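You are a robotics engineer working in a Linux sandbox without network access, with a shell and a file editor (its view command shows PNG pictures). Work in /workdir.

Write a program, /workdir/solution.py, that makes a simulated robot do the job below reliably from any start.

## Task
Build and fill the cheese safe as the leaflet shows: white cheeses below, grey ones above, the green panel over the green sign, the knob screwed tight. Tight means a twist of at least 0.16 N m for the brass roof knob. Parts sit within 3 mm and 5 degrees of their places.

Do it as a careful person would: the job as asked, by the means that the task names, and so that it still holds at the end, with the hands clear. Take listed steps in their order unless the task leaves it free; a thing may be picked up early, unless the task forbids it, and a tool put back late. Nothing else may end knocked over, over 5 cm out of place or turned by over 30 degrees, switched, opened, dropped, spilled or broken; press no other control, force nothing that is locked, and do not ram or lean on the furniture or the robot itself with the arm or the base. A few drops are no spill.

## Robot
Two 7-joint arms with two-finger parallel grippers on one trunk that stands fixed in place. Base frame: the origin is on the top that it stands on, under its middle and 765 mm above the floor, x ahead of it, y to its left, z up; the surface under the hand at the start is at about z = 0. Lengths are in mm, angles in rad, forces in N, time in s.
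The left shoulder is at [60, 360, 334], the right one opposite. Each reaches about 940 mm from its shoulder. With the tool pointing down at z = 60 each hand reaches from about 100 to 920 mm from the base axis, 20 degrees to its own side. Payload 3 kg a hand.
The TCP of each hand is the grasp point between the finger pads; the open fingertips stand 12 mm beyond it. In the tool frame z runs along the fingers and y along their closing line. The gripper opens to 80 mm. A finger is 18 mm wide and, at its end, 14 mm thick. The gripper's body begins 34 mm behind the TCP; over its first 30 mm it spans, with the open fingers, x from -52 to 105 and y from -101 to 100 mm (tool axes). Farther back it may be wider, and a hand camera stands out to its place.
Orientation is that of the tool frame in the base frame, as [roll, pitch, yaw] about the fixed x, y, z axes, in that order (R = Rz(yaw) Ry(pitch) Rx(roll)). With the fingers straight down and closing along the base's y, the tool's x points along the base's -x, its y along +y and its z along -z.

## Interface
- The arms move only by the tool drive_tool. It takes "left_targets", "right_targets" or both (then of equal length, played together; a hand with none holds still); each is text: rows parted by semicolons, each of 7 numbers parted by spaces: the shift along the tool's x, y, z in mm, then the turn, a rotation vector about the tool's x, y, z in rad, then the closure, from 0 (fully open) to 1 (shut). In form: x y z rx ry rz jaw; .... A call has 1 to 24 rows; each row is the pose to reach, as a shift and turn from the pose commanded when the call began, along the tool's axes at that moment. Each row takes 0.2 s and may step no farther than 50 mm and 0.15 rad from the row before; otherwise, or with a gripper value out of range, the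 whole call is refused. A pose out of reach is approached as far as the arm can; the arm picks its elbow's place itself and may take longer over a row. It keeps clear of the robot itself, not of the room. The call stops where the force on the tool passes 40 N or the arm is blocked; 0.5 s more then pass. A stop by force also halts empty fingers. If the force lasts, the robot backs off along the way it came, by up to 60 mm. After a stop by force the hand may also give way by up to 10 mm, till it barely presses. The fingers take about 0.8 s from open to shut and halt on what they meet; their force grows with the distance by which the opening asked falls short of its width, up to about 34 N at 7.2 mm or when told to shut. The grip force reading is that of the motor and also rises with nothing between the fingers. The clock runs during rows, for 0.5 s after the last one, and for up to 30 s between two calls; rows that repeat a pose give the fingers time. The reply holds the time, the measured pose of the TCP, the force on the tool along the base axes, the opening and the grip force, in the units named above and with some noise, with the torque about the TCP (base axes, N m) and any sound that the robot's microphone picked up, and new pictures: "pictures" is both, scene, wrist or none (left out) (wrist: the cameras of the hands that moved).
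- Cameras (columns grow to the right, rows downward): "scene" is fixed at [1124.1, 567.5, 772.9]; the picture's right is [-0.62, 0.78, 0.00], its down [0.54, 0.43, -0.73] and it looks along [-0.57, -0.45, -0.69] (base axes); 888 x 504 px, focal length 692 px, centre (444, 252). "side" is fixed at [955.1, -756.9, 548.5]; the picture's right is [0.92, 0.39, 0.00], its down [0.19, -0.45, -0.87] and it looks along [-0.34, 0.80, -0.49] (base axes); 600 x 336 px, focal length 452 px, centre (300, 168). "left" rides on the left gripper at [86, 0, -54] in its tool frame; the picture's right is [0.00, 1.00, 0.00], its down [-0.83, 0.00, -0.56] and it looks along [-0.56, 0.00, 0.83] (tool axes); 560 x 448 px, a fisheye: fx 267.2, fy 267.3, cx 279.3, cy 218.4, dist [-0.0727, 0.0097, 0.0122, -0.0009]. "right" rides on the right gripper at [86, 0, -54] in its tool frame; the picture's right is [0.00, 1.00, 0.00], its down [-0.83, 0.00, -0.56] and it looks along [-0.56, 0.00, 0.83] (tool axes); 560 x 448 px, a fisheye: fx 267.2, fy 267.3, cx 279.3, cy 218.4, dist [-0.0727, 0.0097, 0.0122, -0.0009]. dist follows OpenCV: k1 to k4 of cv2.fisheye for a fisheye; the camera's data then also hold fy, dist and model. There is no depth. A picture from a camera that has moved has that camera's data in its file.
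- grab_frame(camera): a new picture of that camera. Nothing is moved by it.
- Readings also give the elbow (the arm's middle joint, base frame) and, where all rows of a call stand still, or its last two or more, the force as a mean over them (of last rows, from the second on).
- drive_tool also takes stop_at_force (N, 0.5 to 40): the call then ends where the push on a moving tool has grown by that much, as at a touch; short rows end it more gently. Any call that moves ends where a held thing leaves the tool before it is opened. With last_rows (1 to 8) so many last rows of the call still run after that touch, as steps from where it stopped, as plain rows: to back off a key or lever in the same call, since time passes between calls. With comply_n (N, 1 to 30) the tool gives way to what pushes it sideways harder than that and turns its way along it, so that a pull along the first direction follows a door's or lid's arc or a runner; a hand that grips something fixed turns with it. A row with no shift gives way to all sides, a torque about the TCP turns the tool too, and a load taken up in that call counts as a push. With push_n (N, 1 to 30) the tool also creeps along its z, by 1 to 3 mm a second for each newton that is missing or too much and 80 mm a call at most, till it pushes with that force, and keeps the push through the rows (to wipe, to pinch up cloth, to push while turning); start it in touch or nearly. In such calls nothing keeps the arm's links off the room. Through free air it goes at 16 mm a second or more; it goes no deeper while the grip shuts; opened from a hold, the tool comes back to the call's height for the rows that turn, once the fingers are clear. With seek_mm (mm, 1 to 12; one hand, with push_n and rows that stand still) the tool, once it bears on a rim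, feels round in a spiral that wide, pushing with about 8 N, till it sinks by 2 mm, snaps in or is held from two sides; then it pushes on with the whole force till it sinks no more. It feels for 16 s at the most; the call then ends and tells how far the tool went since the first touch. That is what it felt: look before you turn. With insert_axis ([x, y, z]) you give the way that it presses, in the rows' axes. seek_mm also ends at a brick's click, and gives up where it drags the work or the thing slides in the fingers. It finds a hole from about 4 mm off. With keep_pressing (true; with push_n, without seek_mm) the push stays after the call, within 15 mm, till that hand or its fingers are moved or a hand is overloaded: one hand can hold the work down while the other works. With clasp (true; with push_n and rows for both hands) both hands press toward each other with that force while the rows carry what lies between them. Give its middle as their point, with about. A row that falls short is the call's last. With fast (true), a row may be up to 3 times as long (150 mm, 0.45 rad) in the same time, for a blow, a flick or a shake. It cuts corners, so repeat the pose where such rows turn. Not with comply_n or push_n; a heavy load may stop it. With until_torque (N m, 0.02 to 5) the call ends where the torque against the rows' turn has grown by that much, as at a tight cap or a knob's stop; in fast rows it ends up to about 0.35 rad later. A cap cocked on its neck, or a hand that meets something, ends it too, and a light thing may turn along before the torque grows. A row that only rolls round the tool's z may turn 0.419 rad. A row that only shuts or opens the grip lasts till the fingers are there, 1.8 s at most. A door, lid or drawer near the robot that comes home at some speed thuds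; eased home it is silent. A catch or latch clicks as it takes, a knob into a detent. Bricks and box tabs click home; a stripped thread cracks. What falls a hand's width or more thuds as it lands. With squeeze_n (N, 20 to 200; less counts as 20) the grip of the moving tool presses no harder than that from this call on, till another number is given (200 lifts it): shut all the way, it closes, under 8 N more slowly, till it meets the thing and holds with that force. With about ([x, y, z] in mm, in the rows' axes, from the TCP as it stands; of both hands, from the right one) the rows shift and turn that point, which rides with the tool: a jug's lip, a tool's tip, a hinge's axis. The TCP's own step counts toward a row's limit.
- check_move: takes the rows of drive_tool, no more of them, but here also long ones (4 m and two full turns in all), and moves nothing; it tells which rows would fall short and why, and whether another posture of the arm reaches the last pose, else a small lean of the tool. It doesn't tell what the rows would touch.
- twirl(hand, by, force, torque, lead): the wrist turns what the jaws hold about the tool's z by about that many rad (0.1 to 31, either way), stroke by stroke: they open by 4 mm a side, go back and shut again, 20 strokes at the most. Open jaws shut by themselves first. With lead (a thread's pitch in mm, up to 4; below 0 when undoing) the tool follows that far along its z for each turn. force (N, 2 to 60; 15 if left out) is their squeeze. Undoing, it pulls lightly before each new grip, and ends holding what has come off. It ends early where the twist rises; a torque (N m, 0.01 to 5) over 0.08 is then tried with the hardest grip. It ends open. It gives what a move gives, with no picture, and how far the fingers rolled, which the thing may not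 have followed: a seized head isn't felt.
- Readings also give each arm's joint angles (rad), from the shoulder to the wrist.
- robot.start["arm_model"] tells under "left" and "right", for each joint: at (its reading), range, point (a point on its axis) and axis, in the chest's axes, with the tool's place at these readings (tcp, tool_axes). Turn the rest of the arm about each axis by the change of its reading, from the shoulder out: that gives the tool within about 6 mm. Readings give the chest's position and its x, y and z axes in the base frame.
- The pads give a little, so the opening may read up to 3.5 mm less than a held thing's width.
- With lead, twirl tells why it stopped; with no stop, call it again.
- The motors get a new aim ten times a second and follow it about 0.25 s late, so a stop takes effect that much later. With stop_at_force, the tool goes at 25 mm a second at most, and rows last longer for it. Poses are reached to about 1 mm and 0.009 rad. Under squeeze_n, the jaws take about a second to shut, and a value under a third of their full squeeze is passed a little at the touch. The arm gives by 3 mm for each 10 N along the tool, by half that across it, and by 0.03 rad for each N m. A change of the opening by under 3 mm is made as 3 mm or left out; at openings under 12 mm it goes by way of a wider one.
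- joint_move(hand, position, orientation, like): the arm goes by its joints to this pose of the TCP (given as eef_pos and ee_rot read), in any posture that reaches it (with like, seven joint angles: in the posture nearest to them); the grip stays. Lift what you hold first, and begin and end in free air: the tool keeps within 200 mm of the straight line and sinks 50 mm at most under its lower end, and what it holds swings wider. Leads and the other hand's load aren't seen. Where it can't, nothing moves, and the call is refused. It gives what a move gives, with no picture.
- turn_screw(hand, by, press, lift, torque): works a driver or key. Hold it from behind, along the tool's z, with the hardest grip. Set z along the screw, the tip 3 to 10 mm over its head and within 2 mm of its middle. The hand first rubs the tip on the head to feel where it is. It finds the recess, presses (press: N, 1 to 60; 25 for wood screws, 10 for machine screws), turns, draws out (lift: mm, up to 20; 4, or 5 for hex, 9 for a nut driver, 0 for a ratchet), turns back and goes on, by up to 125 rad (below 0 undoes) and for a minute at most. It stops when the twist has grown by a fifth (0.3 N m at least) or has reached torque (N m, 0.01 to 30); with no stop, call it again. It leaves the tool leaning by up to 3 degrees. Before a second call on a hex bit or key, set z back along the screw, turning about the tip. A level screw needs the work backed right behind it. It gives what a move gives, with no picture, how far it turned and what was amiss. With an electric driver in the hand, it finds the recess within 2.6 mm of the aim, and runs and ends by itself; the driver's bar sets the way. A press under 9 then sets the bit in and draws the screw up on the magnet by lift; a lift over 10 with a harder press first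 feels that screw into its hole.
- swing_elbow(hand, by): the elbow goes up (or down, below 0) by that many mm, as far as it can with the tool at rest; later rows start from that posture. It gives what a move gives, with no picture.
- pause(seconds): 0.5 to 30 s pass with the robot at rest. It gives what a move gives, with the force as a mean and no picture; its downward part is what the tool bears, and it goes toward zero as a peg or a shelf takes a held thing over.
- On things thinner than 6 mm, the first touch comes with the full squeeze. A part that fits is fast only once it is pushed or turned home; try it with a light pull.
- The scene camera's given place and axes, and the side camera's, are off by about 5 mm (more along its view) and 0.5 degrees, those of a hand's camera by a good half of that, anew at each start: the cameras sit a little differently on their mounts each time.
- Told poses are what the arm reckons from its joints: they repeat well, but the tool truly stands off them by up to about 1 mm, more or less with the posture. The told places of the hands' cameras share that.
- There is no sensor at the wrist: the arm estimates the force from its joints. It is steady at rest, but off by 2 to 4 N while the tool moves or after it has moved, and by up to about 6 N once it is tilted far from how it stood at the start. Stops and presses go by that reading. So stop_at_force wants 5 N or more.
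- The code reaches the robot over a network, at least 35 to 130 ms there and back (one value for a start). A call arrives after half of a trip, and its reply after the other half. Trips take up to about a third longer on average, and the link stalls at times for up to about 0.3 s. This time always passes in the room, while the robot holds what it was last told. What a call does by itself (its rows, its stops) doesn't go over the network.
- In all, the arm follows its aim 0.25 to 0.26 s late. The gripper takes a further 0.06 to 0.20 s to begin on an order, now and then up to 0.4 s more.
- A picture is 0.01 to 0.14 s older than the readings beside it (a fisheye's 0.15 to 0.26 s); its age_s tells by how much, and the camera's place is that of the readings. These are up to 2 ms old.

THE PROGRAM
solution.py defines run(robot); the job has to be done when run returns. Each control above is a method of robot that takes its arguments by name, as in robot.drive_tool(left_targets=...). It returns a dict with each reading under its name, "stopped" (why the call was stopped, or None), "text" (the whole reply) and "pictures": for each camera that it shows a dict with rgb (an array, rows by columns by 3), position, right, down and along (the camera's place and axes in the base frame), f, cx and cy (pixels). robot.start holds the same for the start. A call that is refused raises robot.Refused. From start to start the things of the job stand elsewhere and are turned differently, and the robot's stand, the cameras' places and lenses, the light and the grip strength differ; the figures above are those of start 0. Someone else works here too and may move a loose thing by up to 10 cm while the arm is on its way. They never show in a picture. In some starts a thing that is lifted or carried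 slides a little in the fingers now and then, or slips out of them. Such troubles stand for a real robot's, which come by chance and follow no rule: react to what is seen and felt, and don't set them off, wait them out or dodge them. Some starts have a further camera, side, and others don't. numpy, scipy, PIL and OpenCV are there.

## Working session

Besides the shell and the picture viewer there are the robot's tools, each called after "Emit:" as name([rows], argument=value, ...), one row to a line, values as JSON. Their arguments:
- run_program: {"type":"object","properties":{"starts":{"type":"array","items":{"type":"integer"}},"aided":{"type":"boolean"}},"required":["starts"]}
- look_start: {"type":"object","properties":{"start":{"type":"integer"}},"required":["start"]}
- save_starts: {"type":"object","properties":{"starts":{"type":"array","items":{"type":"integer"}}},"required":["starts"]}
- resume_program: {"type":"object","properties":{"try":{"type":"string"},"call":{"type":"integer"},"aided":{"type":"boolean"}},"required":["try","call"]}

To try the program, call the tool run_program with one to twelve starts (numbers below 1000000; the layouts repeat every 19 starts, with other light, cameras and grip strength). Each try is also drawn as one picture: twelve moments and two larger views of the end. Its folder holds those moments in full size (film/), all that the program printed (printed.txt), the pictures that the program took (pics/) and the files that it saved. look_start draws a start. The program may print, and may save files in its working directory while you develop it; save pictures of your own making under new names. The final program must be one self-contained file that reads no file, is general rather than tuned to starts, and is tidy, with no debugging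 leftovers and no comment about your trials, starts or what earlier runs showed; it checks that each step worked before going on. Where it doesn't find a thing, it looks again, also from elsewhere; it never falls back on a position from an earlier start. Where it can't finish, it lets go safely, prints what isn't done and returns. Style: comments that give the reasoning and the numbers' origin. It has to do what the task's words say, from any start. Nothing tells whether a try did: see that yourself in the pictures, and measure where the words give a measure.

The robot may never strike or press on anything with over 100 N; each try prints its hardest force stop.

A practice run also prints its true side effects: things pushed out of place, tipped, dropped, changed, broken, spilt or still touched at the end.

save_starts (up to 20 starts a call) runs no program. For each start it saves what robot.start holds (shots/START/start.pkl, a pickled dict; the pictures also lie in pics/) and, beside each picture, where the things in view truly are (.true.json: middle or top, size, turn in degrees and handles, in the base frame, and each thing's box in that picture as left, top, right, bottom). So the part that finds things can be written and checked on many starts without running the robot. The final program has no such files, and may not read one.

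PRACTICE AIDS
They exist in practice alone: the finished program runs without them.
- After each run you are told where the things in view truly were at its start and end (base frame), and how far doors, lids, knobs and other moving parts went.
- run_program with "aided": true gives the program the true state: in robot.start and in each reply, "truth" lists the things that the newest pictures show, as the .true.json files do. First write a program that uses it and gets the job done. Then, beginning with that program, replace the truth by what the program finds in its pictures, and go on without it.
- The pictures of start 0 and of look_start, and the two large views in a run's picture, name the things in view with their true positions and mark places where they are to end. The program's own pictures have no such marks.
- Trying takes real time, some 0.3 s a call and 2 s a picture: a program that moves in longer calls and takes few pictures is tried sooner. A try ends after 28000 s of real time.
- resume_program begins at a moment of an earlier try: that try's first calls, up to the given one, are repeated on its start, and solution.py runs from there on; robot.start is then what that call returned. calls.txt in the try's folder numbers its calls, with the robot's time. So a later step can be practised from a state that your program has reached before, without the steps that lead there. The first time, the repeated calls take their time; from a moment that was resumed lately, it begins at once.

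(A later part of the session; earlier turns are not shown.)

```bash
cd /workdir && cat src/e_arm.py src/f_scene.py
```

```text
# ---------------------------------------------------------------- the arms

class Trouble(Exception):
    """A step went otherwise than planned."""


class Arm:
    """One arm: its readings, the pose last commanded, and the ways to move it."""

    # From the arm model: the upper arm, the forearm and the angle of its crank, the way from
    # the wrist across to the last link, and from there down to the TCP.
    UPPER, LOWER, CRANK, WRIST, FLANGE = 326.6, 392.8, 0.21, 88.0, 207.0

    def __init__(self, robot, name):
        self.robot, self.name = robot, name
        start = robot.start
        model = start["arm_model"][name]
        self.shoulder = start["chest position"] + np.array(model["point"][1]) @ np.array(start["chest axes"])
        self.side = np.sign(self.shoulder[1])
        self.roll_range = np.array(model["range"][6]) * np.sign(np.dot(model["axis"][6], model["tool_axes"][2]))
        self.held, self.in_hand, self.width, self.origin = None, None, 0.0, None
        self.home = [float(angle) for angle in model["at"]]
        self.note(start)
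        self.aim, self.jaw = self.pose, max(0.0, 1 - self.opening / 80)
        self.mount = inv(self.pose) @ camera_pose(start["pictures"][name])

    def note(self, reply):
        self.pose = shift(*reply[self.name + "_eef_pos"])
        self.pose[:3, :3] = Rotation.from_euler("xyz", reply[self.name + "_ee_rot"]).as_matrix()
        self.opening = reply[self.name + "_opening"]
        self.force = np.array(reply[self.name + "_wrist_force"], float)  #D
        self.reply = reply
        if self.held:
            self.held.pose = self.pose @ self.in_hand

    def inward(self, T):
        """The level way from T toward the shoulder."""
        return unit((self.shoulder - T[:3, 3]) * [1, 1, 0])

    def posture(self, T):
        """The wrist, the forearm's way, and the way from wrist to last link, with the elbow up."""
        axis = T[:3, 2]
        flange = T[:3, 3] - self.FLANGE * axis
        forearm = (flange - self.shoulder) * [1, 1, 0]
        for _ in range(3):
            out = unit(forearm - axis * (forearm @ axis))
            wrist = flange - self.WRIST * out
            far, line = np.linalg.norm(wrist - self.shoulder), unit(wrist - self.shoulder)
            bend = np.arccos(min(1, (far ** 2 + self.LOWER ** 2 - self.UPPER ** 2) / (2 * far * self.LOWER)))
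            bend += self.CRANK
            forearm = np.cos(bend) * line + np.sin(bend) * unit(line * line[2] - UP)
        return wrist, forearm, out

    def roll(self, T):
        """The last joint's angle about the tool's z; it is 0 with the camera on the wrist's side."""
        back, middle = -self.posture(T)[2], self.roll_range.mean()
        return middle + wrap(np.arctan2(np.cross(back, T[:3, 0]) @ T[:3, 2], back @ T[:3, 0]) - middle)

    def wrist_strain(self, T):
        """With the tool in line with the forearm the wrist may flip over. The forearm's twist
        ends at 2.86 rad; 0.3 rad of that are kept spare."""
        _, forearm, out = self.posture(T)
        twist = np.arccos(np.clip(unit(np.cross(UP, forearm)) @ np.cross(out, T[:3, 2]), -1, 1))
        return max((0.35 - forearm @ out) / 0.17, (twist - 1.1) / 1.45)

    def strain(self, T):
        """0 for an easy pose; 1 where the arm is stretched or folded, or its wrist at an end."""
        far = np.linalg.norm(self.posture(T)[0] - self.shoulder)
        spare = np.ptp(self.roll_range) / 2 - abs(self.roll(T) - self.roll_range.mean())
        spare -= 0.12 + 0.2 * tilt_of(T @ turn(x=np.pi))
        return max(0.0, (far - 640) / 68, (300 - far) / 70, 1 - spare / 0.4, self.wrist_strain(T))

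    def legs(self, A, B):
        """Poses from A to B that turn the way round which the last joint allows.
        On the way the fingers do not lean outward, where they would line up with the forearm."""
        first, last = self.roll(A), self.roll(B)
        far, angle = apart(A, B)
        count = 1 if far < 100 and angle < 0.3 else int(max(abs(last - first), angle) / 1.2) + 1
        count = max(count, 2) if A[:3, 2] @ B[:3, 2] < np.cos(0.4) else count
        poses = [A]
        for share in np.arange(1, count) / count:
            T = shift(*((1 - share) * A[:3, 3] + share * B[:3, 3]))
            axis, inward = (1 - share) * A[:3, 2] + share * B[:3, 2], self.inward(T)
            T[:3, 2] = axis = unit(axis - inward * min(0, axis @ inward))
            back = -self.posture(T)[2]
            T[:3, 0], T[:3, 1] = back, np.cross(axis, back)
            poses.append(T @ turn(z=(1 - share) * first + share * last))
        return poses + [B]

    def line(self, A, B, step=45.0, swing=0.13):
        """Poses on the way from A to B, at most step mm and swing rad apart."""
        poses, legs = [], self.legs(A, B)
        for P, Q in zip(legs, legs[1:]):
            far, angle = apart(P, Q)
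            count = int(max(far / step, angle / swing)) + 1
            poses += [between(P, Q, (k + 1) / count) for k in range(count)]
        return poses

    def drive(self, poses, **options):
        """One call. Returns why it stopped, or None."""
        back = inv(self.aim)
        rows = [np.r_[(back @ T)[:3, 3], rotvec(back @ T), self.jaw] for T in poses]
        text = "; ".join(" ".join("%.4f" % value for value in row) for row in rows)
        reply = self.robot.drive_tool(**{self.name + "_targets": text}, **options)
        self.note(reply)
        far, angle = apart(self.pose, poses[-1])
        if reply["stopped"]: log('      stop:', reply["stopped"][:150], 'short', delta(poses[-1], self.pose), 'F', self.force, 'T', reply[self.name + '_wrist_torque'], reply.get('sound', ''))  #D
        # After a stop, or at the end of its reach, the robot's aim is where the tool is.
        short = "out of reach" in reply["text"]
        self.aim = self.pose if reply["stopped"] or short else poses[-1]
        if self.has_lost():
            raise Trouble("the %s slipped out of the fingers" % self.held.name)
        if short and (far > 3 or angle > 0.03):
            raise Trouble("the %s arm is at the end of its reach" % self.name)
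        return reply["stopped"]

    def take(self, part, hold):
        """The pads have centred the part between them and squared it to their faces."""
        off = inv(part.pose @ hold) @ self.pose
        self.held, self.width, self.origin = part, self.opening, part.pose
        self.carry_at(self.pose @ inv(hold @ shift(off[0, 3], 0, off[2, 3]) @ turn(y=rotvec(off)[1])))

    def carry_at(self, pose):
        self.held.pose, self.in_hand = pose, inv(self.pose) @ pose
        self.held.hold = inv(self.in_hand)

    def release(self, spare):
        self.grip(self.width + spare)
        self.held.hold = self.held = None

    def has_lost(self):
        return self.held is not None and self.jaw == 1 and self.opening < self.width - 3

    def follow(self, poses, look=False, **options):
        """Any number of poses, in calls that each turn by less than half a turn."""
        for k in range(0, len(poses), 22):
            if look and k + 22 >= len(poses):
                options["pictures"] = "wrist"
            stopped = self.drive(poses[k:k + 22], **options)
            if stopped:
                return stopped
        return None

    def move(self, *goals, step=45.0, look=False):
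        """Through free air; each goal is repeated, so that no corner is cut.

        With look, it returns the view from the last one. The arm follows 0.25 s late and the
        picture is as much older again, so two more rows stand still.
        """
        poses, way = [], apart(self.aim, goals[-1])[0]
        for A, B in zip((self.aim,) + goals, goals):
            poses += self.line(A, B, step) + [B]
        stopped = self.follow(poses + [goals[-1]] * 2 * look, look)
        far, angle = apart(self.pose, goals[-1])
        # Rows count from the robot's own aim, which after a stop is known only to about 0.01 rad:
        # 1 % of every way after it. In free air the reading tells where that aim is.
        self.aim = between(self.aim, self.pose, 0.6)
        if stopped or far > 5 + 0.015 * way or angle > 0.05:
            raise Trouble("the %s arm did not arrive (%s)" % (self.name, stopped or "something holds it back"))
        return self.view() if look else None

    def swing(self):
        """The angle by which the elbow has strayed from its highest place."""
        line = unit(self.posture(self.pose)[0] - self.shoulder)
        elbow = self.reply[self.name + "_elbow"] - self.shoulder
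        return np.arccos(np.clip(unit(np.cross(line, elbow)) @ unit(np.cross(line, UP)), -1, 1))

    def raise_elbow(self):
        """Clearances are reckoned with the elbow up, but a leaning tool draws it aside."""
        log('      joints', np.round(self.reply[self.name + '_joint angles'], 1), self.pose[:3, 3].round(), 'swing %.2f' % self.swing())  #D
        if self.swing() > 0.25:
            was = self.swing(), self.reply['clock'], self.pose  #D
            self.note(self.robot.swing_elbow(hand=self.name, by=300))
            log('      elbow %.2f -> %.2f in %.1f s' % (was[0], self.swing(), self.reply['clock'] - was[1]), delta(was[2], self.pose), 'aim', delta(self.aim, self.pose), self.reply['stopped'], np.round(self.reply[self.name + '_joint angles'], 1))  #D

    def is_flipped(self):
        """Whether the shoulder or the wrist has flipped over, so that posture() no longer holds."""
        joints = self.reply[self.name + "_joint angles"]
        return abs(joints[2]) > 1.6 or abs(joints[4]) > 2.7 or joints[5] < 0.05

    def unflip(self, goal):
        """Go there by the joints, into the posture of the start."""
        angles = Rotation.from_matrix(goal[:3, :3]).as_euler("xyz")
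        log('      unflip from', show(self.pose), np.round(self.reply[self.name + '_joint angles'], 1))  #D
        self.note(self.robot.joint_move(hand=self.name, position=goal[:3, 3].tolist(),
                                        orientation=angles.tolist(), like=self.home))
        log('      unflip to', show(self.pose), np.round(self.reply[self.name + '_joint angles'], 1), self.reply['stopped'], self.reply['clock'])  #D
        self.aim = self.pose

    def feel(self, goal, force, step=5.0):
        """Go slowly toward the goal; True if a touch ended it."""
        return bool(self.follow(self.line(self.aim, goal, step), stop_at_force=force))

    def grip(self, opening, **options):
        self.jaw = float(np.clip(1 - opening / 80, 0, 1))
        return self.drive([self.aim], **options)

    def settle(self, goal, tip, within, away):
        """Bring the point tip (tool axes) to where the goal puts it, sideways within so many mm.

        The joints stick: a step under 1 mm does nothing. So the tool backs off by away and creeps
        in again, each time aiming beside the goal by what it missed the time before.
        """
        bias = np.zeros(3)
        for _ in range(5):
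            creep = [shift(*bias + away * share) @ goal for share in (1, 0.6, 0.3, 0.15, 0, 0)]
            if self.follow(self.line(self.aim, creep[0], 20) + creep, stop_at_force=8):
                raise Trouble("the %s hand met something" % self.name)
            miss = carry(goal, tip) - carry(self.pose, tip)
            if np.hypot(*miss[:2]) < within:
                break
            bias += 0.7 * miss

    def twirl(self, by, torque):
        """Screw with the knob's pitch of 1 mm. Returns the angle rolled and whether the twist was reached."""
        reply = self.robot.twirl(hand=self.name, by=by, force=20, torque=torque, lead=np.sign(by))
        self.note(reply)
        self.aim, self.jaw = self.pose, 1 - self.opening / 80
        log('  twirl', reply["fingers rolled"], reply["stopped"], self.pose[:3, 3], self.force, self.opening)  #D
        return abs(reply["fingers rolled"]), "torque" in (reply["stopped"] or "")

    def look(self):
        self.drive([self.aim] * 2, pictures="wrist")
        return self.view()

    def view(self):
        view = View(self.reply["pictures"][self.name], self.name, self.pose @ self.mount)
        view.blockers = [(HAND[:2], self.pose)] + [(FINGER, self.pose @ T) for T in finger_poses(self.opening)]
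        return view


def camera_pose(picture):
    T = shift(*picture["position"])
    T[:3, :3] = Rotation.from_matrix(np.array([picture[k] for k in ("right", "down", "along")]).T).as_matrix()
    return T


# ---------------------------------------------------------------- what stands where

AREA = np.array([[170.0, -520.0], [800.0, 540.0]])      # the piece of the table that the hands can serve
FLAT = leeway(5, 0.02, 1e-4, 0.05)
LOOSE = leeway(5, 3, 0.08, 0.1)
WIDE = 5, 3, 2, 1.2, 0.8        # sigmas that catch a pose some 10 px off
# Of a thing that is there, a picture confirms 55 to 95 % of the edges; elsewhere 10 to 40 %.
SEEN = 0.45
DISC = at_height(np.vstack([polygon(7, 6), polygon(14, 12)]), 0)
CHEESE_FACES = np.vstack([DISC, DISC + [0, 0, 22]])


def redness(log_rgb):
    return log_rgb[..., 0] - log_rgb[..., 2]


def greenness(log_rgb):
    return log_rgb[..., 1] - log_rgb[..., 0]


def skin_of(solids, gap):
    return np.vstack([solid.skin(gap) for solid in solids])


HAND_SKIN, FINGER_SKIN = skin_of(HAND, 8), skin_of(FINGER, 4)
BALL = unit(box(-1, 1, -1, 1, -1, 1).skin(0.3))


def gap_to(points, things):
    """The least distance from the points to the things and the table; 40 stands for far."""
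    gap = min(40.0, points[:, 2].min())
    for thing in things:
        local = carry(inv(thing.pose), points)
        low, high = thing.shape.bounds
        local = local[((local > low - max(gap, 0)) & (local < high + max(gap, 0))).all(1)]
        if len(local):
            gap = min(gap, thing.shape.distance(local).min())
    return gap


def hand_points(arm, T, opening):
    """Points on the fingers, the hand, the last link and the wrist, with the tool at T."""
    parts = [carry(T @ F, FINGER_SKIN) for F in finger_poses(opening)] + [carry(T, HAND_SKIN)]
    # The last link is 45 mm in radius with a bulge to 92 mm.
    parts += [carry(T, BALL * [92, 92, 45] - [0, 0, 150]), carry(T, BALL * 60 - [0, 0, arm.FLANGE + 25])]
    # The forearm comes to the wrist from its inner side. The radii include 12 mm for the elbow's swing.
    wrist, forearm, out = arm.posture(T)
    inner = arm.side * np.cross(T[:3, 2], out)
    for back, aside, radius in ((0, 0, 68), (0, 82, 64), (95, 80, 55), (185, 40, 65), (270, 0, 72)):
        parts.append(wrist - back * forearm + aside * inner + radius * BALL)
    return np.vstack(parts)


class Scene:
    """The things on the table, as the pictures last showed them."""

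    def __init__(self):
        self.base = Thing(BASE, np.eye(4))
        self.things, self.wood = [], None

    def parts(self, *shapes):
        return [t for t in self.things if t.shape in shapes]

    def built(self):
        return [t for t in self.things if t.seat is not None]

    def loose(self):
        return [t for t in self.parts(*KIT) if t.seat is None]

    def missing(self):
        return [shape for shape, count in KIT.items() if len(self.parts(shape)) < count]

    # ------------------------------------------------------------ following known things

    def put_base(self, pose):
        self.base.pose = pose
        for part in self.built():
            part.pose = pose @ part.seat

    def refine_safe(self, views, slack, sigmas=(3, 2, 1.2, 0.8)):
        """Fit the base together with all that is built on it; returns the share confirmed."""
        self.put_base(shift(*self.base.pose[:2, 3]) @ turn(z=yaw_of(self.base.pose)))
        views = best_views(views, self.base, self.things) if len(views) > 4 else views
        fit(views, {self.base: slack}, self.things, sigmas, riders=self.built())
        shares = np.array([support(views, t, self.things) for t in [self.base] + self.built()])
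        return shares[:, 0] @ shares[:, 1] / (shares[:, 1].sum() + 3)

    def refine(self, views, thing, slack, sigmas=(3, 2, 1.2, 0.8)):
        """Fit one thing; returns the share of its edges that the pictures then confirm."""
        things = [t for t in self.things if t is not thing] + [thing]
        views, old = best_views(views, thing, things), thing.pose
        if not views:
            return 0.0
        fit(views, {thing: slack}, things, sigmas)
        if thing.shape is CHEESE:       # its spin does not show
            thing.pose = thing.pose @ turn(z=-yaw_of(inv(old) @ thing.pose))
        return support(views, thing, things)[0]

    def shows(self, view, *things):
        """Whether enough of these things is in view to tell anything."""
        return sum(support([view], thing, self.things)[1] for thing in things) > 10

    def trial(self, view, thing, pose, slack):
        """The share and the pose that a fit from this pose would give; the thing stays as it is."""
        kept, thing.pose = thing.pose, pose
        result = self.refine([view], thing, slack, WIDE), thing.pose
        thing.pose = kept
        return result

    def level(self, thing):
        """Set a thing flat on the table or a tray if its fit is that near to it."""
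        up = thing.pose[2, :3]
        axis = np.eye(3)[np.argmax(np.abs(up))] * np.sign(up[np.argmax(np.abs(up))])
        flat = nudged(thing.pose, np.r_[0, 0, 0, np.cross(thing.pose[:3, :3] @ axis, UP)], thing.pivot)
        heights = carry(flat, thing.shape.skin)[:, 2]
        floor = min((0, TRAY_TOP), key=lambda z: abs(z - heights.min()))
        thing.flat = np.abs(thing.skin[:, 2] - heights).max() < 2.0 and abs(floor - heights.min()) < 2.2
        if thing.flat:
            thing.pose = shift(z=floor - heights.min()) @ flat

    def forget_moved(self, views):
        """Fit all that is in view anew, and forget what is no longer in its place."""
        for thing in self.loose() + self.parts(RACK, TRAY):
            if thing.suspect or support(views, thing, self.things)[1] > 30:
                share, upright = self.refine(views, thing, FLAT, WIDE), thing.pose
                # It counts as leaning only if that fits clearly better.
                leaning = self.refine(views, thing, LOOSE, WIDE) - 0.05 * thing.flat if thing.shape in KIT else 0
                thing.pose = upright if share > leaning else thing.pose
                if thing.suspect or max(share, leaning) < SEEN or not self.plausible(views, thing):
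                    log('   gone:', thing.name, show(thing.pose))  #D
                    self.things.remove(thing)
                self.level(thing)

    # ------------------------------------------------------------ finding things

    def find_base(self, views):
        """The base is sought with all that is built on it."""
        known, old = self.base in self.things, self.base.pose
        if known and self.refine_safe(views, FLAT, WIDE) > SEEN:
            return
        self.things += [] if known else [self.base]
        rated = []
        for score, pose in Chart(views, *AREA).candidates(BASE, np.eye(4), 0, 6):
            self.put_base(min((pose @ T for T in BASE.twins), key=lambda T: apart(T, old)[1]))
            rated.append((self.refine_safe(views, FLAT), score, self.base.pose))
        share, score, pose = max(rated, key=lambda c: c[0] + c[1])
        # Till the mounts are known the views disagree by a pixel or two. The chart does not
        # mind that: it scores the base with 0.3 or more, and other places with half of that.
        found = share > SEEN or share + score > 0.6
        self.put_base(pose if found else old)
        if not found:
            raise Trouble("the base was not found")

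    def face_sign(self, views):
        """Turn the base's model so that its -y side is the one with the green sign."""
        patch = np.array([[x, -85.6, BASE_TOP] for x in np.linspace(-30, 30, 9)])
        front, back = (greenness(colour(views, self.base, patch * [1, s, 1], self.things)) for s in (1, -1))
        if not abs(front - back) > 0.15:
            raise Trouble("the green sign was not found")
        if back > front:
            self.put_base(self.base.pose @ turn(z=np.pi))

    def find_leaflet(self, views):
        """The leaflet is paler than the table: seek the pose with the most of that along its rim."""
        rim = [(y, 0, 0, 1) for y in np.linspace(-190, 190, 14)]
        rim += [(212 * s, z, -s, 0) for s in (-1, 1) for z in np.linspace(20, 280, 10)]
        rim = np.array(rim)
        tints = [cv2.GaussianBlur(redness(np.log(v.rgb.clip(4))), (0, 0), 2) for v in views]

        def contrast(poses, inset):
            spots = [carry(LEAFLET_LEAN, np.c_[0 * rim[:, 0], rim[:, :2] + s * inset * rim[:, 2:]]) for s in (1, -1)]
            points = np.array([carry(T, np.vstack(spots)) for T in poses])
            total = 0.0
            for view, tint in zip(views, tints):
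                uv, seen = view.project(points)
                within, beyond = np.split(view.sample(tint, uv), 2, axis=1)
                seen = np.logical_and(*np.split(seen & (uv[..., 1] < view.centre[1] + 60), 2, axis=1))
                total = total + (seen * (beyond - within).clip(-0.5, 0.5)).sum(1)
            return total

        # It stands between the robot and the base.
        best = np.array([self.base.pose[0, 3] - 190, 20.0, 0.0])
        for reach, count, inset in (((150, 180, 0.5), 13, 18), ((25, 30, 0.1), 9, 7)):
            grid = np.array(list(itertools.product(*(np.linspace(b - r, b + r, count) for b, r in zip(best, reach)))))
            best = grid[np.argmax(contrast([shift(x, y) @ turn(z=a) for x, y, a in grid], inset))]
        leaflet = Thing(LEAFLET, shift(*best[:2]) @ turn(z=best[2]))
        if self.refine(views, leaflet, leeway(6, 0.02, 1e-4, 0.03)) < 0.27:
            raise Trouble("the leaflet was not found")
        self.things.append(leaflet)

    def find_parts(self, views, step, again):
        """Seek what is missing: first in the holders and in the seat that was to be filled,
        then all over; large things first, since they hide and mimic small ones."""
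        chart = Chart(views, AREA[0] - 80 * again, AREA[1] + 80 * again, self.parts(LEAFLET))
        self.find(chart, RACK, (0,), FLAT)
        places = [(step.shape, self.base.pose @ step.seat)] if self.parts(*KIT) else []
        for rack, x in itertools.product(self.parts(RACK), HOLDER_PLACES):
            places.append((POST, rack.pose @ shift(x, POST_ROW, TRAY_TOP)))
            places.append((PANEL, rack.pose @ shift(x, PANEL_ROW, TRAY_TOP) @ turn(z=np.pi / 2)))
        self.find_at(views, places)
        # What was dropped may have toppled, or have landed on something. A fit makes up for 5 mm.
        floors = (0, TRAY_TOP, *range(18, 80, 10)) if again else (0, TRAY_TOP)
        for shape in KIT:
            self.find(chart, shape, floors, LOOSE, toppled=again)
        self.find(chart, TRAY, (0,), FLAT)

    def find(self, chart, shape, floors, slack, toppled=False):
        """Add the missing things of this shape that the chart shows best; they may be fewer."""
        wanted, poses, rated = KIT.get(shape, 1), [], []
        count = wanted - len(self.parts(shape))
        if not count:
            return
        for rest in [np.eye(4)] + [shape.fallen] * (toppled and shape.fallen is not None):
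            found = sorted((c for floor in floors for c in chart.candidates(shape, rest, floor, 30)), key=lambda c: -c[0])
            poses += itertools.islice((c for c in found if self.has_room(Thing(shape, c[1]))), 2 * count + 3 * len(floors))
        for score, pose in poses:
            thing = Thing(shape, pose)
            share = self.refine(chart.views, thing, slack)
            # Seen from above, a tray's rim confirms up to 55 % of a panel or a post.
            if share > (0.6 if shape in (POST, PANEL) else SEEN) and self.plausible(chart.views, thing):
                rated.append((share + score, thing))
        for _, thing in sorted(rated, key=lambda c: -c[0]):
            if len(self.parts(shape)) < wanted and self.has_room(thing):
                self.level(thing)
                self.things.append(thing)
                log('   found', thing.name, show(thing.pose), '%.2f' % _)  #D

    def find_at(self, views, places):
        """Try these (shape, pose); all at once, since they hide one another."""
        guesses = [Thing(shape, pose) for shape, pose in places if shape in self.missing()]
        guesses = [thing for thing in guesses if self.has_room(thing)]
        self.things += guesses
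        shares = [self.refine(views, thing, leeway(3, 0.02, 0.02, 0.05)) for thing in guesses]
        for share, thing in sorted(zip(shares, guesses), key=lambda c: c[0]):
            if share < 0.55 or len(self.parts(thing.shape)) > KIT[thing.shape] or not self.plausible(views, thing):
                self.things.remove(thing)
            self.level(thing)
        if guesses: log('   tried', np.round(shares, 2))  #D

    def plausible(self, views, thing):
        """Whether a thing whose edges fit is really there."""
        others = [t for t in self.things if t is not thing]
        views = best_views(views, thing, others + [thing])
        # A scrap of outline fits any corner, and on wickerwork a whole one finds edges anywhere.
        # 6 mm beside a true thing it finds only 25 to 62 % of those that it finds on it.
        share, amount = support(views, thing, others + [thing])
        beside = [Thing(thing.shape, shift(x, y) @ thing.pose) for x, y in polygon(6, 3, phase=0.4)]
        if amount < 20 or np.mean([support(views, t, others + [t])[0] for t in beside]) > 0.75 * share:
            return False
        # Round wooden things have a cheese's outline, but a cheese has next to no colour.
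        return thing.shape is not CHEESE or (
            redness(colour(views, thing, CHEESE_FACES, others + [thing])) < redness(self.wood) - 0.15)

    def has_room(self, thing):
        """Whether a thing would neither float nor share its room with a known one."""
        others = self.parts(*KIT, BASE, LEAFLET) if thing.shape in KIT else self.parts(RACK, TRAY, BASE)
        twin = any(np.linalg.norm(t.pivot - thing.pivot) < 15 for t in self.parts(thing.shape))
        return not twin and gap_to(thing.skin + 4 * UP, others) > -2.5 and gap_to(thing.skin, self.things) < TRAY_TOP + 3

    def sort_colours(self, views):
        """Of four cheeses the two brighter ones are white; of four panels the greenest is green."""
        rails = np.array([[x, y, z] for x in np.linspace(-55, 55, 9) for y, z in ((-3, 87), (3, 87), (0, 94))])
        kinds = ((CHEESE, ["grey cheese"] * 2 + ["white cheese"] * 2, CHEESE_FACES, np.mean),
                 (PANEL, ["plain panel"] * 3 + ["green panel"], rails, greenness))
        for shape, names, spots, measure in kinds:
            new = [t for t in self.parts(shape) if t.name not in names]
            for thing in self.parts(shape):
                if thing not in new:
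                    names.remove(thing.name)
            if len(new) == len(names):
                new.sort(key=lambda t: measure(colour(views, t, spots, self.things)))
                for thing, name in zip(new, names):
                    thing.name = name

    def free_places(self, part, rest):
        """Level places where a part could lie in the pose rest, the roomiest first."""
        def cells(points):
            return np.round((points[..., :2] - AREA[0] + 150) / 4).astype(np.int32)

        def draw(outlines):
            """The distance in mm from these outlines, on a map of 4 mm cells."""
            chart = np.ones(cells(AREA[1] + 150)[::-1], np.uint8)
            for points in outlines:
                cv2.fillConvexPoly(chart, cv2.convexHull(cells(points)), 0)
            return 4 * cv2.distanceTransform(chart, cv2.DIST_L2, 3).T

        trays = self.parts(RACK, TRAY)
        others = [t for t in self.things if t is not part and t not in trays]
        holders = [carry(t.pose, solid.corners) for t in trays for solid in t.shape.solids[1:]]
        room = draw([t.skin for t in others] + holders)
        # Low things are taken with the hand's body beside them, which needs much more room.
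        low_room = draw([t.skin for t in others if t.skin[:, 2].max() < 90])
        mat = draw([carry(t.pose, at_height(rectangle(305, 245), 0)) for t in trays]) == 0
        # Between the robot's foot and the things that stand on it, the table is sure to be there.
        table = draw([np.vstack([t.skin for t in trays + [self.base]] + [np.zeros(3)])]) == 0
        table &= draw([t.skin for t in trays]) > 8
        spots = np.mgrid[AREA[0, 0]:AREA[1, 0]:16, AREA[0, 1]:AREA[1, 1]:16].reshape(2, -1).T
        away = np.linalg.norm(spots - part.pivot[:2], axis=1)
        places = []
        for yaw in np.arange(12) * np.pi / 6:
            outline = np.unique(carry(turn(z=yaw) @ rest, part.shape.skin)[:, :2].round(-1), axis=0)
            under = tuple(cells(spots[:, None] + outline).T)
            worth = np.minimum(room[under].min(0), 35) + 0.4 * np.minimum(low_room[under].min(0), 120) - 0.02 * away
            for floor, level in ((0, table), (TRAY_TOP, mat)):
                usable = np.nonzero(level[under].all(0) & (room[under].min(0) > 16))[0]
                places += [(worth[k], shift(*spots[k], floor) @ turn(z=yaw) @ rest) for k in usable]
        return [pose for _, pose in sorted(places, key=lambda place: -place[0])]
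```

```bash
cd /workdir && sed -n 1,300p src/g_job.py
```

```text
# ---------------------------------------------------------------- the job

class Step:
    """One part's place. seat: in the base's axes; entry: how far above it the part first
    meets its guide; play: how far beside the middle it still goes in."""

    def __init__(self, name, seat, entry, play):
        self.name, self.seat, self.entry, self.play, self.done = name, seat, entry, play, False
        self.shape = next(shape for shape in KIT if name.endswith(shape.name))


def leaflet_steps():
    """The leaflet's pictures 2 to 10; its first one is the base, which lies ready."""
    dish, shelf = BASE_TOP - RECESS_DEPTH, BASE_TOP - SLOT_DEPTH
    roof = BASE_TOP + PANEL_HEIGHT - LIP_DEPTH
    rings = (-RING_PLACE, RING_PLACE)
    steps = [Step("dish", shift(z=dish), RECESS_DEPTH, 0.6)]
    steps += [Step("white cheese", shift(x, 0, dish + DISH_PLATE), 4, 2.0) for x in rings]
    steps += [Step("shelf", shift(z=shelf), SLOT_DEPTH, 0.5)]
    steps += [Step("grey cheese", shift(x, 0, shelf + SHELF_PLATE), 4, 2.0) for x in rings]
    steps += [Step("post", shift(x, y, BASE_TOP - SOCKET_DEPTH), SOCKET_DEPTH, 0.3)
              for x, y in rectangle(2 * POST_PLACE, 2 * POST_PLACE)]
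    steps += [Step("plain panel" if k < 4 else "green panel", turn(z=k * np.pi / 2) @ shift(0, -POST_PLACE, BASE_TOP),
                   PANEL_HEIGHT, 0.5) for k in (1, 2, 3, 4)]
    steps += [Step("roof", shift(z=roof), LIP_DEPTH, 0.9)]
    return steps + [Step("knob", shift(z=roof + BLOCK_TOP), STUD_TOP - BLOCK_TOP, 0.6)]


class Grasp:
    """A way to take a part: the tool's pose in the part's axes, and the opening to come with."""

    def __init__(self, arm, part, hold, width, opening):
        self.arm, self.part, self.hold, self.width, self.opening = arm, part, hold, width, opening
        self.effort = np.inf

    def pose(self, above=0.0):
        """The tool's pose, or that so far back on the way in, which runs along the pads."""
        T = self.part.pose @ self.hold
        return shift(*above * unit(UP - T[:3, 1] * T[2, 1])) @ T


class Job:
    def __init__(self, robot):
        self.robot, self.scene, self.steps = robot, Scene(), leaflet_steps()
        self.left, self.right = Arm(robot, "left"), Arm(robot, "right")
        self.arms = self.left, self.right
        self.surveys, self.unsure = 0, True
        self.chances = 0                    # tries left to set the held part in as it is held
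        self.trying, self.failed = [], []   # poses of the hand: being tried, and tried in vain

    # ------------------------------------------------------------ getting about

    def other(self, arm):
        return self.right if arm is self.left else self.left

    def room(self, arm, T, opening):
        """The gap between the hand at T, with what it holds, and everything else."""
        things = [t for t in self.scene.things if t is not arm.held]
        points = hand_points(arm, T, opening)
        if arm.held:
            points = np.vstack([points, carry(T @ arm.in_hand, arm.held.shape.skin)])
        return gap_to(points, things + [Thing(ARM, self.other(arm).pose)])

    def travel(self, arm, goal, look=False):
        """Up, across and down, no higher than is needed to pass everything by 14 mm."""
        start, opening = arm.aim, max(arm.opening, 80 * (1 - arm.jaw))
        ends = min(self.room(arm, start, opening), self.room(arm, goal, opening))

        def raised(T, height):
            T = shift(z=max(0, height - T[2, 3])) @ T
            # High up the arm reaches less far, and near the shoulder it folds up sooner.
            shifted = (shift(*arm.inward(T) * d) @ T for d in sorted(range(-120, 81, 20), key=abs))
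            return min(shifted, key=lambda P: max(arm.strain(P), 0.9))

        def free(A, B, gap):
            return all(self.room(arm, T, opening) > gap for T in arm.line(A, B, 15, 0.1))

        def easy(A, B):
            strains = [arm.wrist_strain(T) for T in [A] + arm.line(A, B)]
            return max(strains) < max(0.5, strains[0], strains[-1]) + 0.01

        for height in np.arange(min(start[2, 3], goal[2, 3]), 420, 15):
            A, B = (raised(T, height) if T[2, 3] < height else T for T in (start, goal))
            if easy(A, B) and free(A, B, 14) and free(start, A, min(ends, 3) - 1) and free(B, goal, min(ends, 3) - 1):
                stops = [T for T in (A, B) if T is not start and T is not goal]
                pace = 32 if arm.held else 45
                if B is not goal:
                    arm.move(*stops, step=pace)
                    arm.raise_elbow()
                    return arm.move(goal, step=pace, look=look)
                arm.move(*stops, goal, step=pace)
                arm.raise_elbow()
                return arm.look() if look else None
        raise Trouble("there is no free way for the %s hand" % arm.name)

    def park(self, arm, wide=False):
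        """Over its own side of the table, or wide of it; from there it need not come back."""
        far, near = (shift(x, arm.side * y, z) @ hand_down() for x, y, z in ((300, 680, 330), (440, 390, 290)))
        rests = [far] if wide else [near, far]
        if min(apart(arm.aim, rest)[0] for rest in rests) > 5:
            self.travel(arm, rests[0])

    def straighten(self, arm):
        """A move by the joints may sink by 50 mm and swings the hand about, so it is made high
        over the arm's own side, or as near to there as the flipped arm still gets."""
        if arm.is_flipped():
            high = shift(480, arm.side * 400, 380) @ hand_down()
            with contextlib.suppress(Trouble):
                arm.move(shift(z=max(0, 320 - arm.aim[2, 3])) @ arm.aim, high, step=25)
            arm.unflip(high)

    def settle(self, arm, goal, tip, within):
        """The arm creeps in from above and from the side that has the most room. All joints have
        to move for that, so the side is one between the ways toward and round the shoulder."""
        sides = [carry(turn(z=k * np.pi / 4), 5.7 * arm.inward(goal)) for k in (1, 3, 5, 7)]
        ways = [5.6 * UP + share * side for share in (1, 0.3) for side in sides]
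        arm.settle(goal, tip, within, max(ways, key=lambda way: min(3, self.room(arm, shift(*way) @ goal, arm.opening))))

    def begin(self, arm, T):
        """The other hand makes way for work at T."""
        self.trying = [(arm, T)]
        self.park(self.other(arm), wide=arm.side * T[1, 3] < -120)

    def back_off(self, arm):
        """After a trouble: empty fingers let go of whatever they caught, and the hand rises."""
        if arm.has_lost():
            self.scene.things.remove(arm.held)
            arm.held = None
        if not arm.held and arm.jaw == 1:
            arm.grip(arm.opening + 10)
        if arm.pose[2, 3] < 240 and not arm.is_flipped():
            arm.feel(shift(z=50) @ arm.aim, 15, step=10)
        self.straighten(arm)

    # ------------------------------------------------------------ finding the kit

    def look_from(self, arm, eye, yaw, pitch):
        """The view, in a list, with the camera at eye; an empty list if that is out of reach."""
        T = hand_down(yaw, pitch)
        T = shift(*(np.array(eye, float) - T[:3, :3] @ arm.mount[:3, 3])) @ T
        if arm.strain(T) >= 1:
            return []
        view = self.travel(arm, T, look=True)
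        view.blockers.append((ARM.solids, self.other(arm).pose))
        return [view]

    def overview(self):
        """Steep pictures of the whole table, from well above the leaflet's top edge.
        Each time they are taken from other places."""
        dx, dy, dyaw = ((0, 0, 0), (60, 50, 0.5), (-30, -60, -0.5))[self.surveys % 3]
        self.surveys += 1
        views = []
        for arm, eyes in ((self.right, ((560, -20, 380, 0), (400, -60, 400, 0), (430, -280, 350, 0), (600, -280, 350, 0))),
                          (self.left, ((600, 340, 370, 0), (380, 380, 380, 0), (500, 170, 370, 1.5)))):
            if not arm.held:
                self.park(self.other(arm))
                arm.jaw = 0.0
                for x, y, z, yaw in eyes:
                    views += self.look_from(arm, (x + dx, y + dy, z), yaw + dyaw, 0.35)
        return views

    def calibrate(self, views):
        """Each hand looks at the base from three sides; only the true mounts make these agree."""
        base, close = self.scene.base, []
        for arm in self.arms:
            self.park(self.other(arm))
            for yaw in -arm.side * np.array([0, 0.5, 1]) * np.pi:
                close += self.look_from(arm, base.pivot + turn(z=yaw)[:3, :3] @ [-110, 0, 200], yaw, 0)
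        views += close
        errors = {arm.name: np.eye(4) for arm in self.arms}
        fit(views, {base: FLAT}, self.scene.things, (6, 4, 3, 2, 1.2, 0.8), mounts=errors)
        log('   calib', [round(support([v], base, self.scene.things)[0], 2) for v in close])  #D
        if min(support([view], base, self.scene.things)[0] for view in close) < SEEN:
            raise Trouble("the views of the base do not agree")
        for arm in self.arms:
            arm.mount = arm.mount @ errors[arm.name]

    def survey(self):
        """Look over the table and bring the scene up to date."""
        scene, again = self.scene, self.surveys > 0
        views = self.overview()
        scene.find_base(views)
        if not scene.parts(LEAFLET):
            scene.find_leaflet(views)
        if scene.wood is None:
            self.calibrate(views)
            scene.refine(views, *scene.parts(LEAFLET), FLAT)
            scene.face_sign(views)
            scene.wood = colour(views, scene.base, np.vstack([DISC + [x, 0, BASE_TOP] for x in (-75, 75)]), scene.things)
        scene.forget_moved(views)
        scene.find_parts(views, next(step for step in self.steps if not step.done), again)
        scene.sort_colours(views)

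    def take_stock(self):
        for arm in self.arms:
            self.back_off(arm)
        if self.left.held or self.right.held:
            # The free hand sees only its own side well; the rest waits till both are free.
            self.scene.find_base(self.overview())
            return
        for _ in range(3):
            self.survey()
            if not self.scene.missing():
                break
        self.unsure = False

    # ------------------------------------------------------------ choosing a grasp

    def effort(self, arm, poses, opening, ignored, least=1.5):
        """What speaks against these poses of the hand, or infinity."""
        strain = max(arm.strain(T) for T in poses)
        if strain >= 1:
            return np.inf
        gap, things = 40, [t for t in self.scene.things if t not in ignored]
        for T in poses:
            gap = min(gap, gap_to(hand_points(arm, T, opening), things))
            if gap < least:
                return np.inf
        failures = sum(who is arm and np.all(np.less(apart(T, poses[0]), (15, 0.3))) for who, T in self.failed)
        return 8 * strain ** 2 + 0.12 * max(0, 7 - gap) ** 2 + 8 * failures

    def set_downs(self, arm, step, part, hold, width, least=1.5):
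        """The seats, among those that look alike, where this hold suits: (effort, seat)."""
        options = [(np.inf, step.seat)]
        for twin in part.shape.twins:
            T = self.scene.base.pose @ step.seat @ twin @ hold
            # The knob can be screwed only along the tool's own axis; a close fit needs a steep look.
            if tilt_of(T @ turn(x=np.pi)) < rad(3.6 if part.shape is KNOB else 40 if step.play < 1 else 66):
                poses = [shift(z=z) @ T for z in (0, 15, step.entry + 30)]
                options.append((self.effort(arm, poses, width + 10, [part], least), step.seat @ twin))
        return options

    def plan(self, parts, step=None, without=()):
        """The easiest grasp of any of these parts that also suits the step's place, or None.
        The things in without are taken to be gone."""
        ways = []
        for part, arm in itertools.product(parts, self.arms):
            for (kind, (hold, width, cost)), twin in itertools.product(enumerate(part.shape.grasps), part.shape.twins):
                for spare, extra in ((16, 0), (9, 4)):
                    grasp = Grasp(arm, part, twin @ hold, width, width + spare)
                    T = grasp.pose()
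                    if T[2, 2] < -0.4 and arm.strain(T) < 1:
                        ease = cost + extra + 6 * tilt_of(T @ turn(x=np.pi)) + 0.4 * abs(arm.roll(T) - 0.6 * arm.side)
                        ways.append((ease + 4 * (arm.side * (part.pivot[1] - self.scene.base.pivot[1]) < 0), kind, grasp))
        best, least, ends = None, np.inf, {}
        for ease, kind, grasp in sorted(ways, key=lambda way: way[0]):
            arm, part = grasp.arm, grasp.part
            if step and ease < least:
                if (arm, kind) not in ends:
                    ends[arm, kind] = min(c for c, _ in self.set_downs(arm, step, part, grasp.hold, grasp.width))
                ease += ends[arm, kind]
            if ease < least:
                ease += self.effort(arm, [grasp.pose(z) for z in (0, 15, 35, 60, 90)], grasp.opening, [part, *without])
            if ease < least:
                best, least, grasp.effort = grasp, ease, ease
        if best and not without and not best.part.hold is not None: log('plan', best.part.name, step and 'for seat', best.arm.name, show(best.part.pose), 'hand', show(best.pose() @ inv(hand_down()))[-22:], 'open', best.opening, 'cost %.1f' % least)  #D
        return best

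    def plan_room(self, parts):
        """No part can be taken so as to suit its place. The grasp to move one of them
        into the open instead, or else what is in its way, the steadiest thing first."""
        def topples(thing):
            size = thing.shape.bounds[1] - thing.shape.bounds[0]
            return size[2] / size[:2].min()

        grasp = self.plan(parts)
        near = [t for t in self.scene.loose() if t not in parts
                and min(np.linalg.norm((t.pivot - p.pivot)[:2]) for p in parts) < 150]
        groups = [group for count in (1, 2, 3) for group in itertools.combinations(near, count)]
        for group in sorted(groups, key=lambda group: sum(3 + topples(t) for t in group)):
            if not grasp and self.plan(parts, without=group):
                grasp = self.plan(sorted(group, key=topples)[:1]) or self.plan(group)
        return grasp

    # ------------------------------------------------------------ taking a part

    def sight(self, part, views, slack, before=0.0):
        """Fit the part. Someone may have moved it, or a neighbour, since the look before,
        so the newest view has to bear them out by itself. Returns the share confirmed."""
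        scene, view = self.scene, views[-1]
        old = part.pose  #D
        scene.refine(views, part, slack, WIDE)
        share = scene.trial(view, part, part.pose, leeway(1, 0.02, 1e-4, 0.02))[0]
        log('  look %.2f' % share, delta(old, part.pose))  #D
        if share < max(SEEN, 0.7 * before) and scene.shows(view, part):
            raise Trouble("the %s is not where it was" % part.name)
        for thing in scene.loose():
            if thing is not part and not thing.doubted and np.linalg.norm(thing.pivot - part.pivot) < 260:
                if support([view], thing, scene.things)[1] > 30 and scene.trial(view, thing, thing.pose, FLAT)[0] < 0.35:
                    thing.doubted = True
                    raise Trouble("a %s nearby is not where it was" % thing.name)
        return share

    def pick(self, grasp):
        arm, part = grasp.arm, grasp.part
        self.begin(arm, grasp.pose())
        arm.jaw, part.suspect = 1 - grasp.opening / 80, True
        # The lower look is taken with the fingertips 12 mm over the part's top.
        low = part.skin[:, 2].max() - grasp.pose()[2, 3] + 24
        views = [self.travel(arm, grasp.pose(low + 55), look=True)]
```

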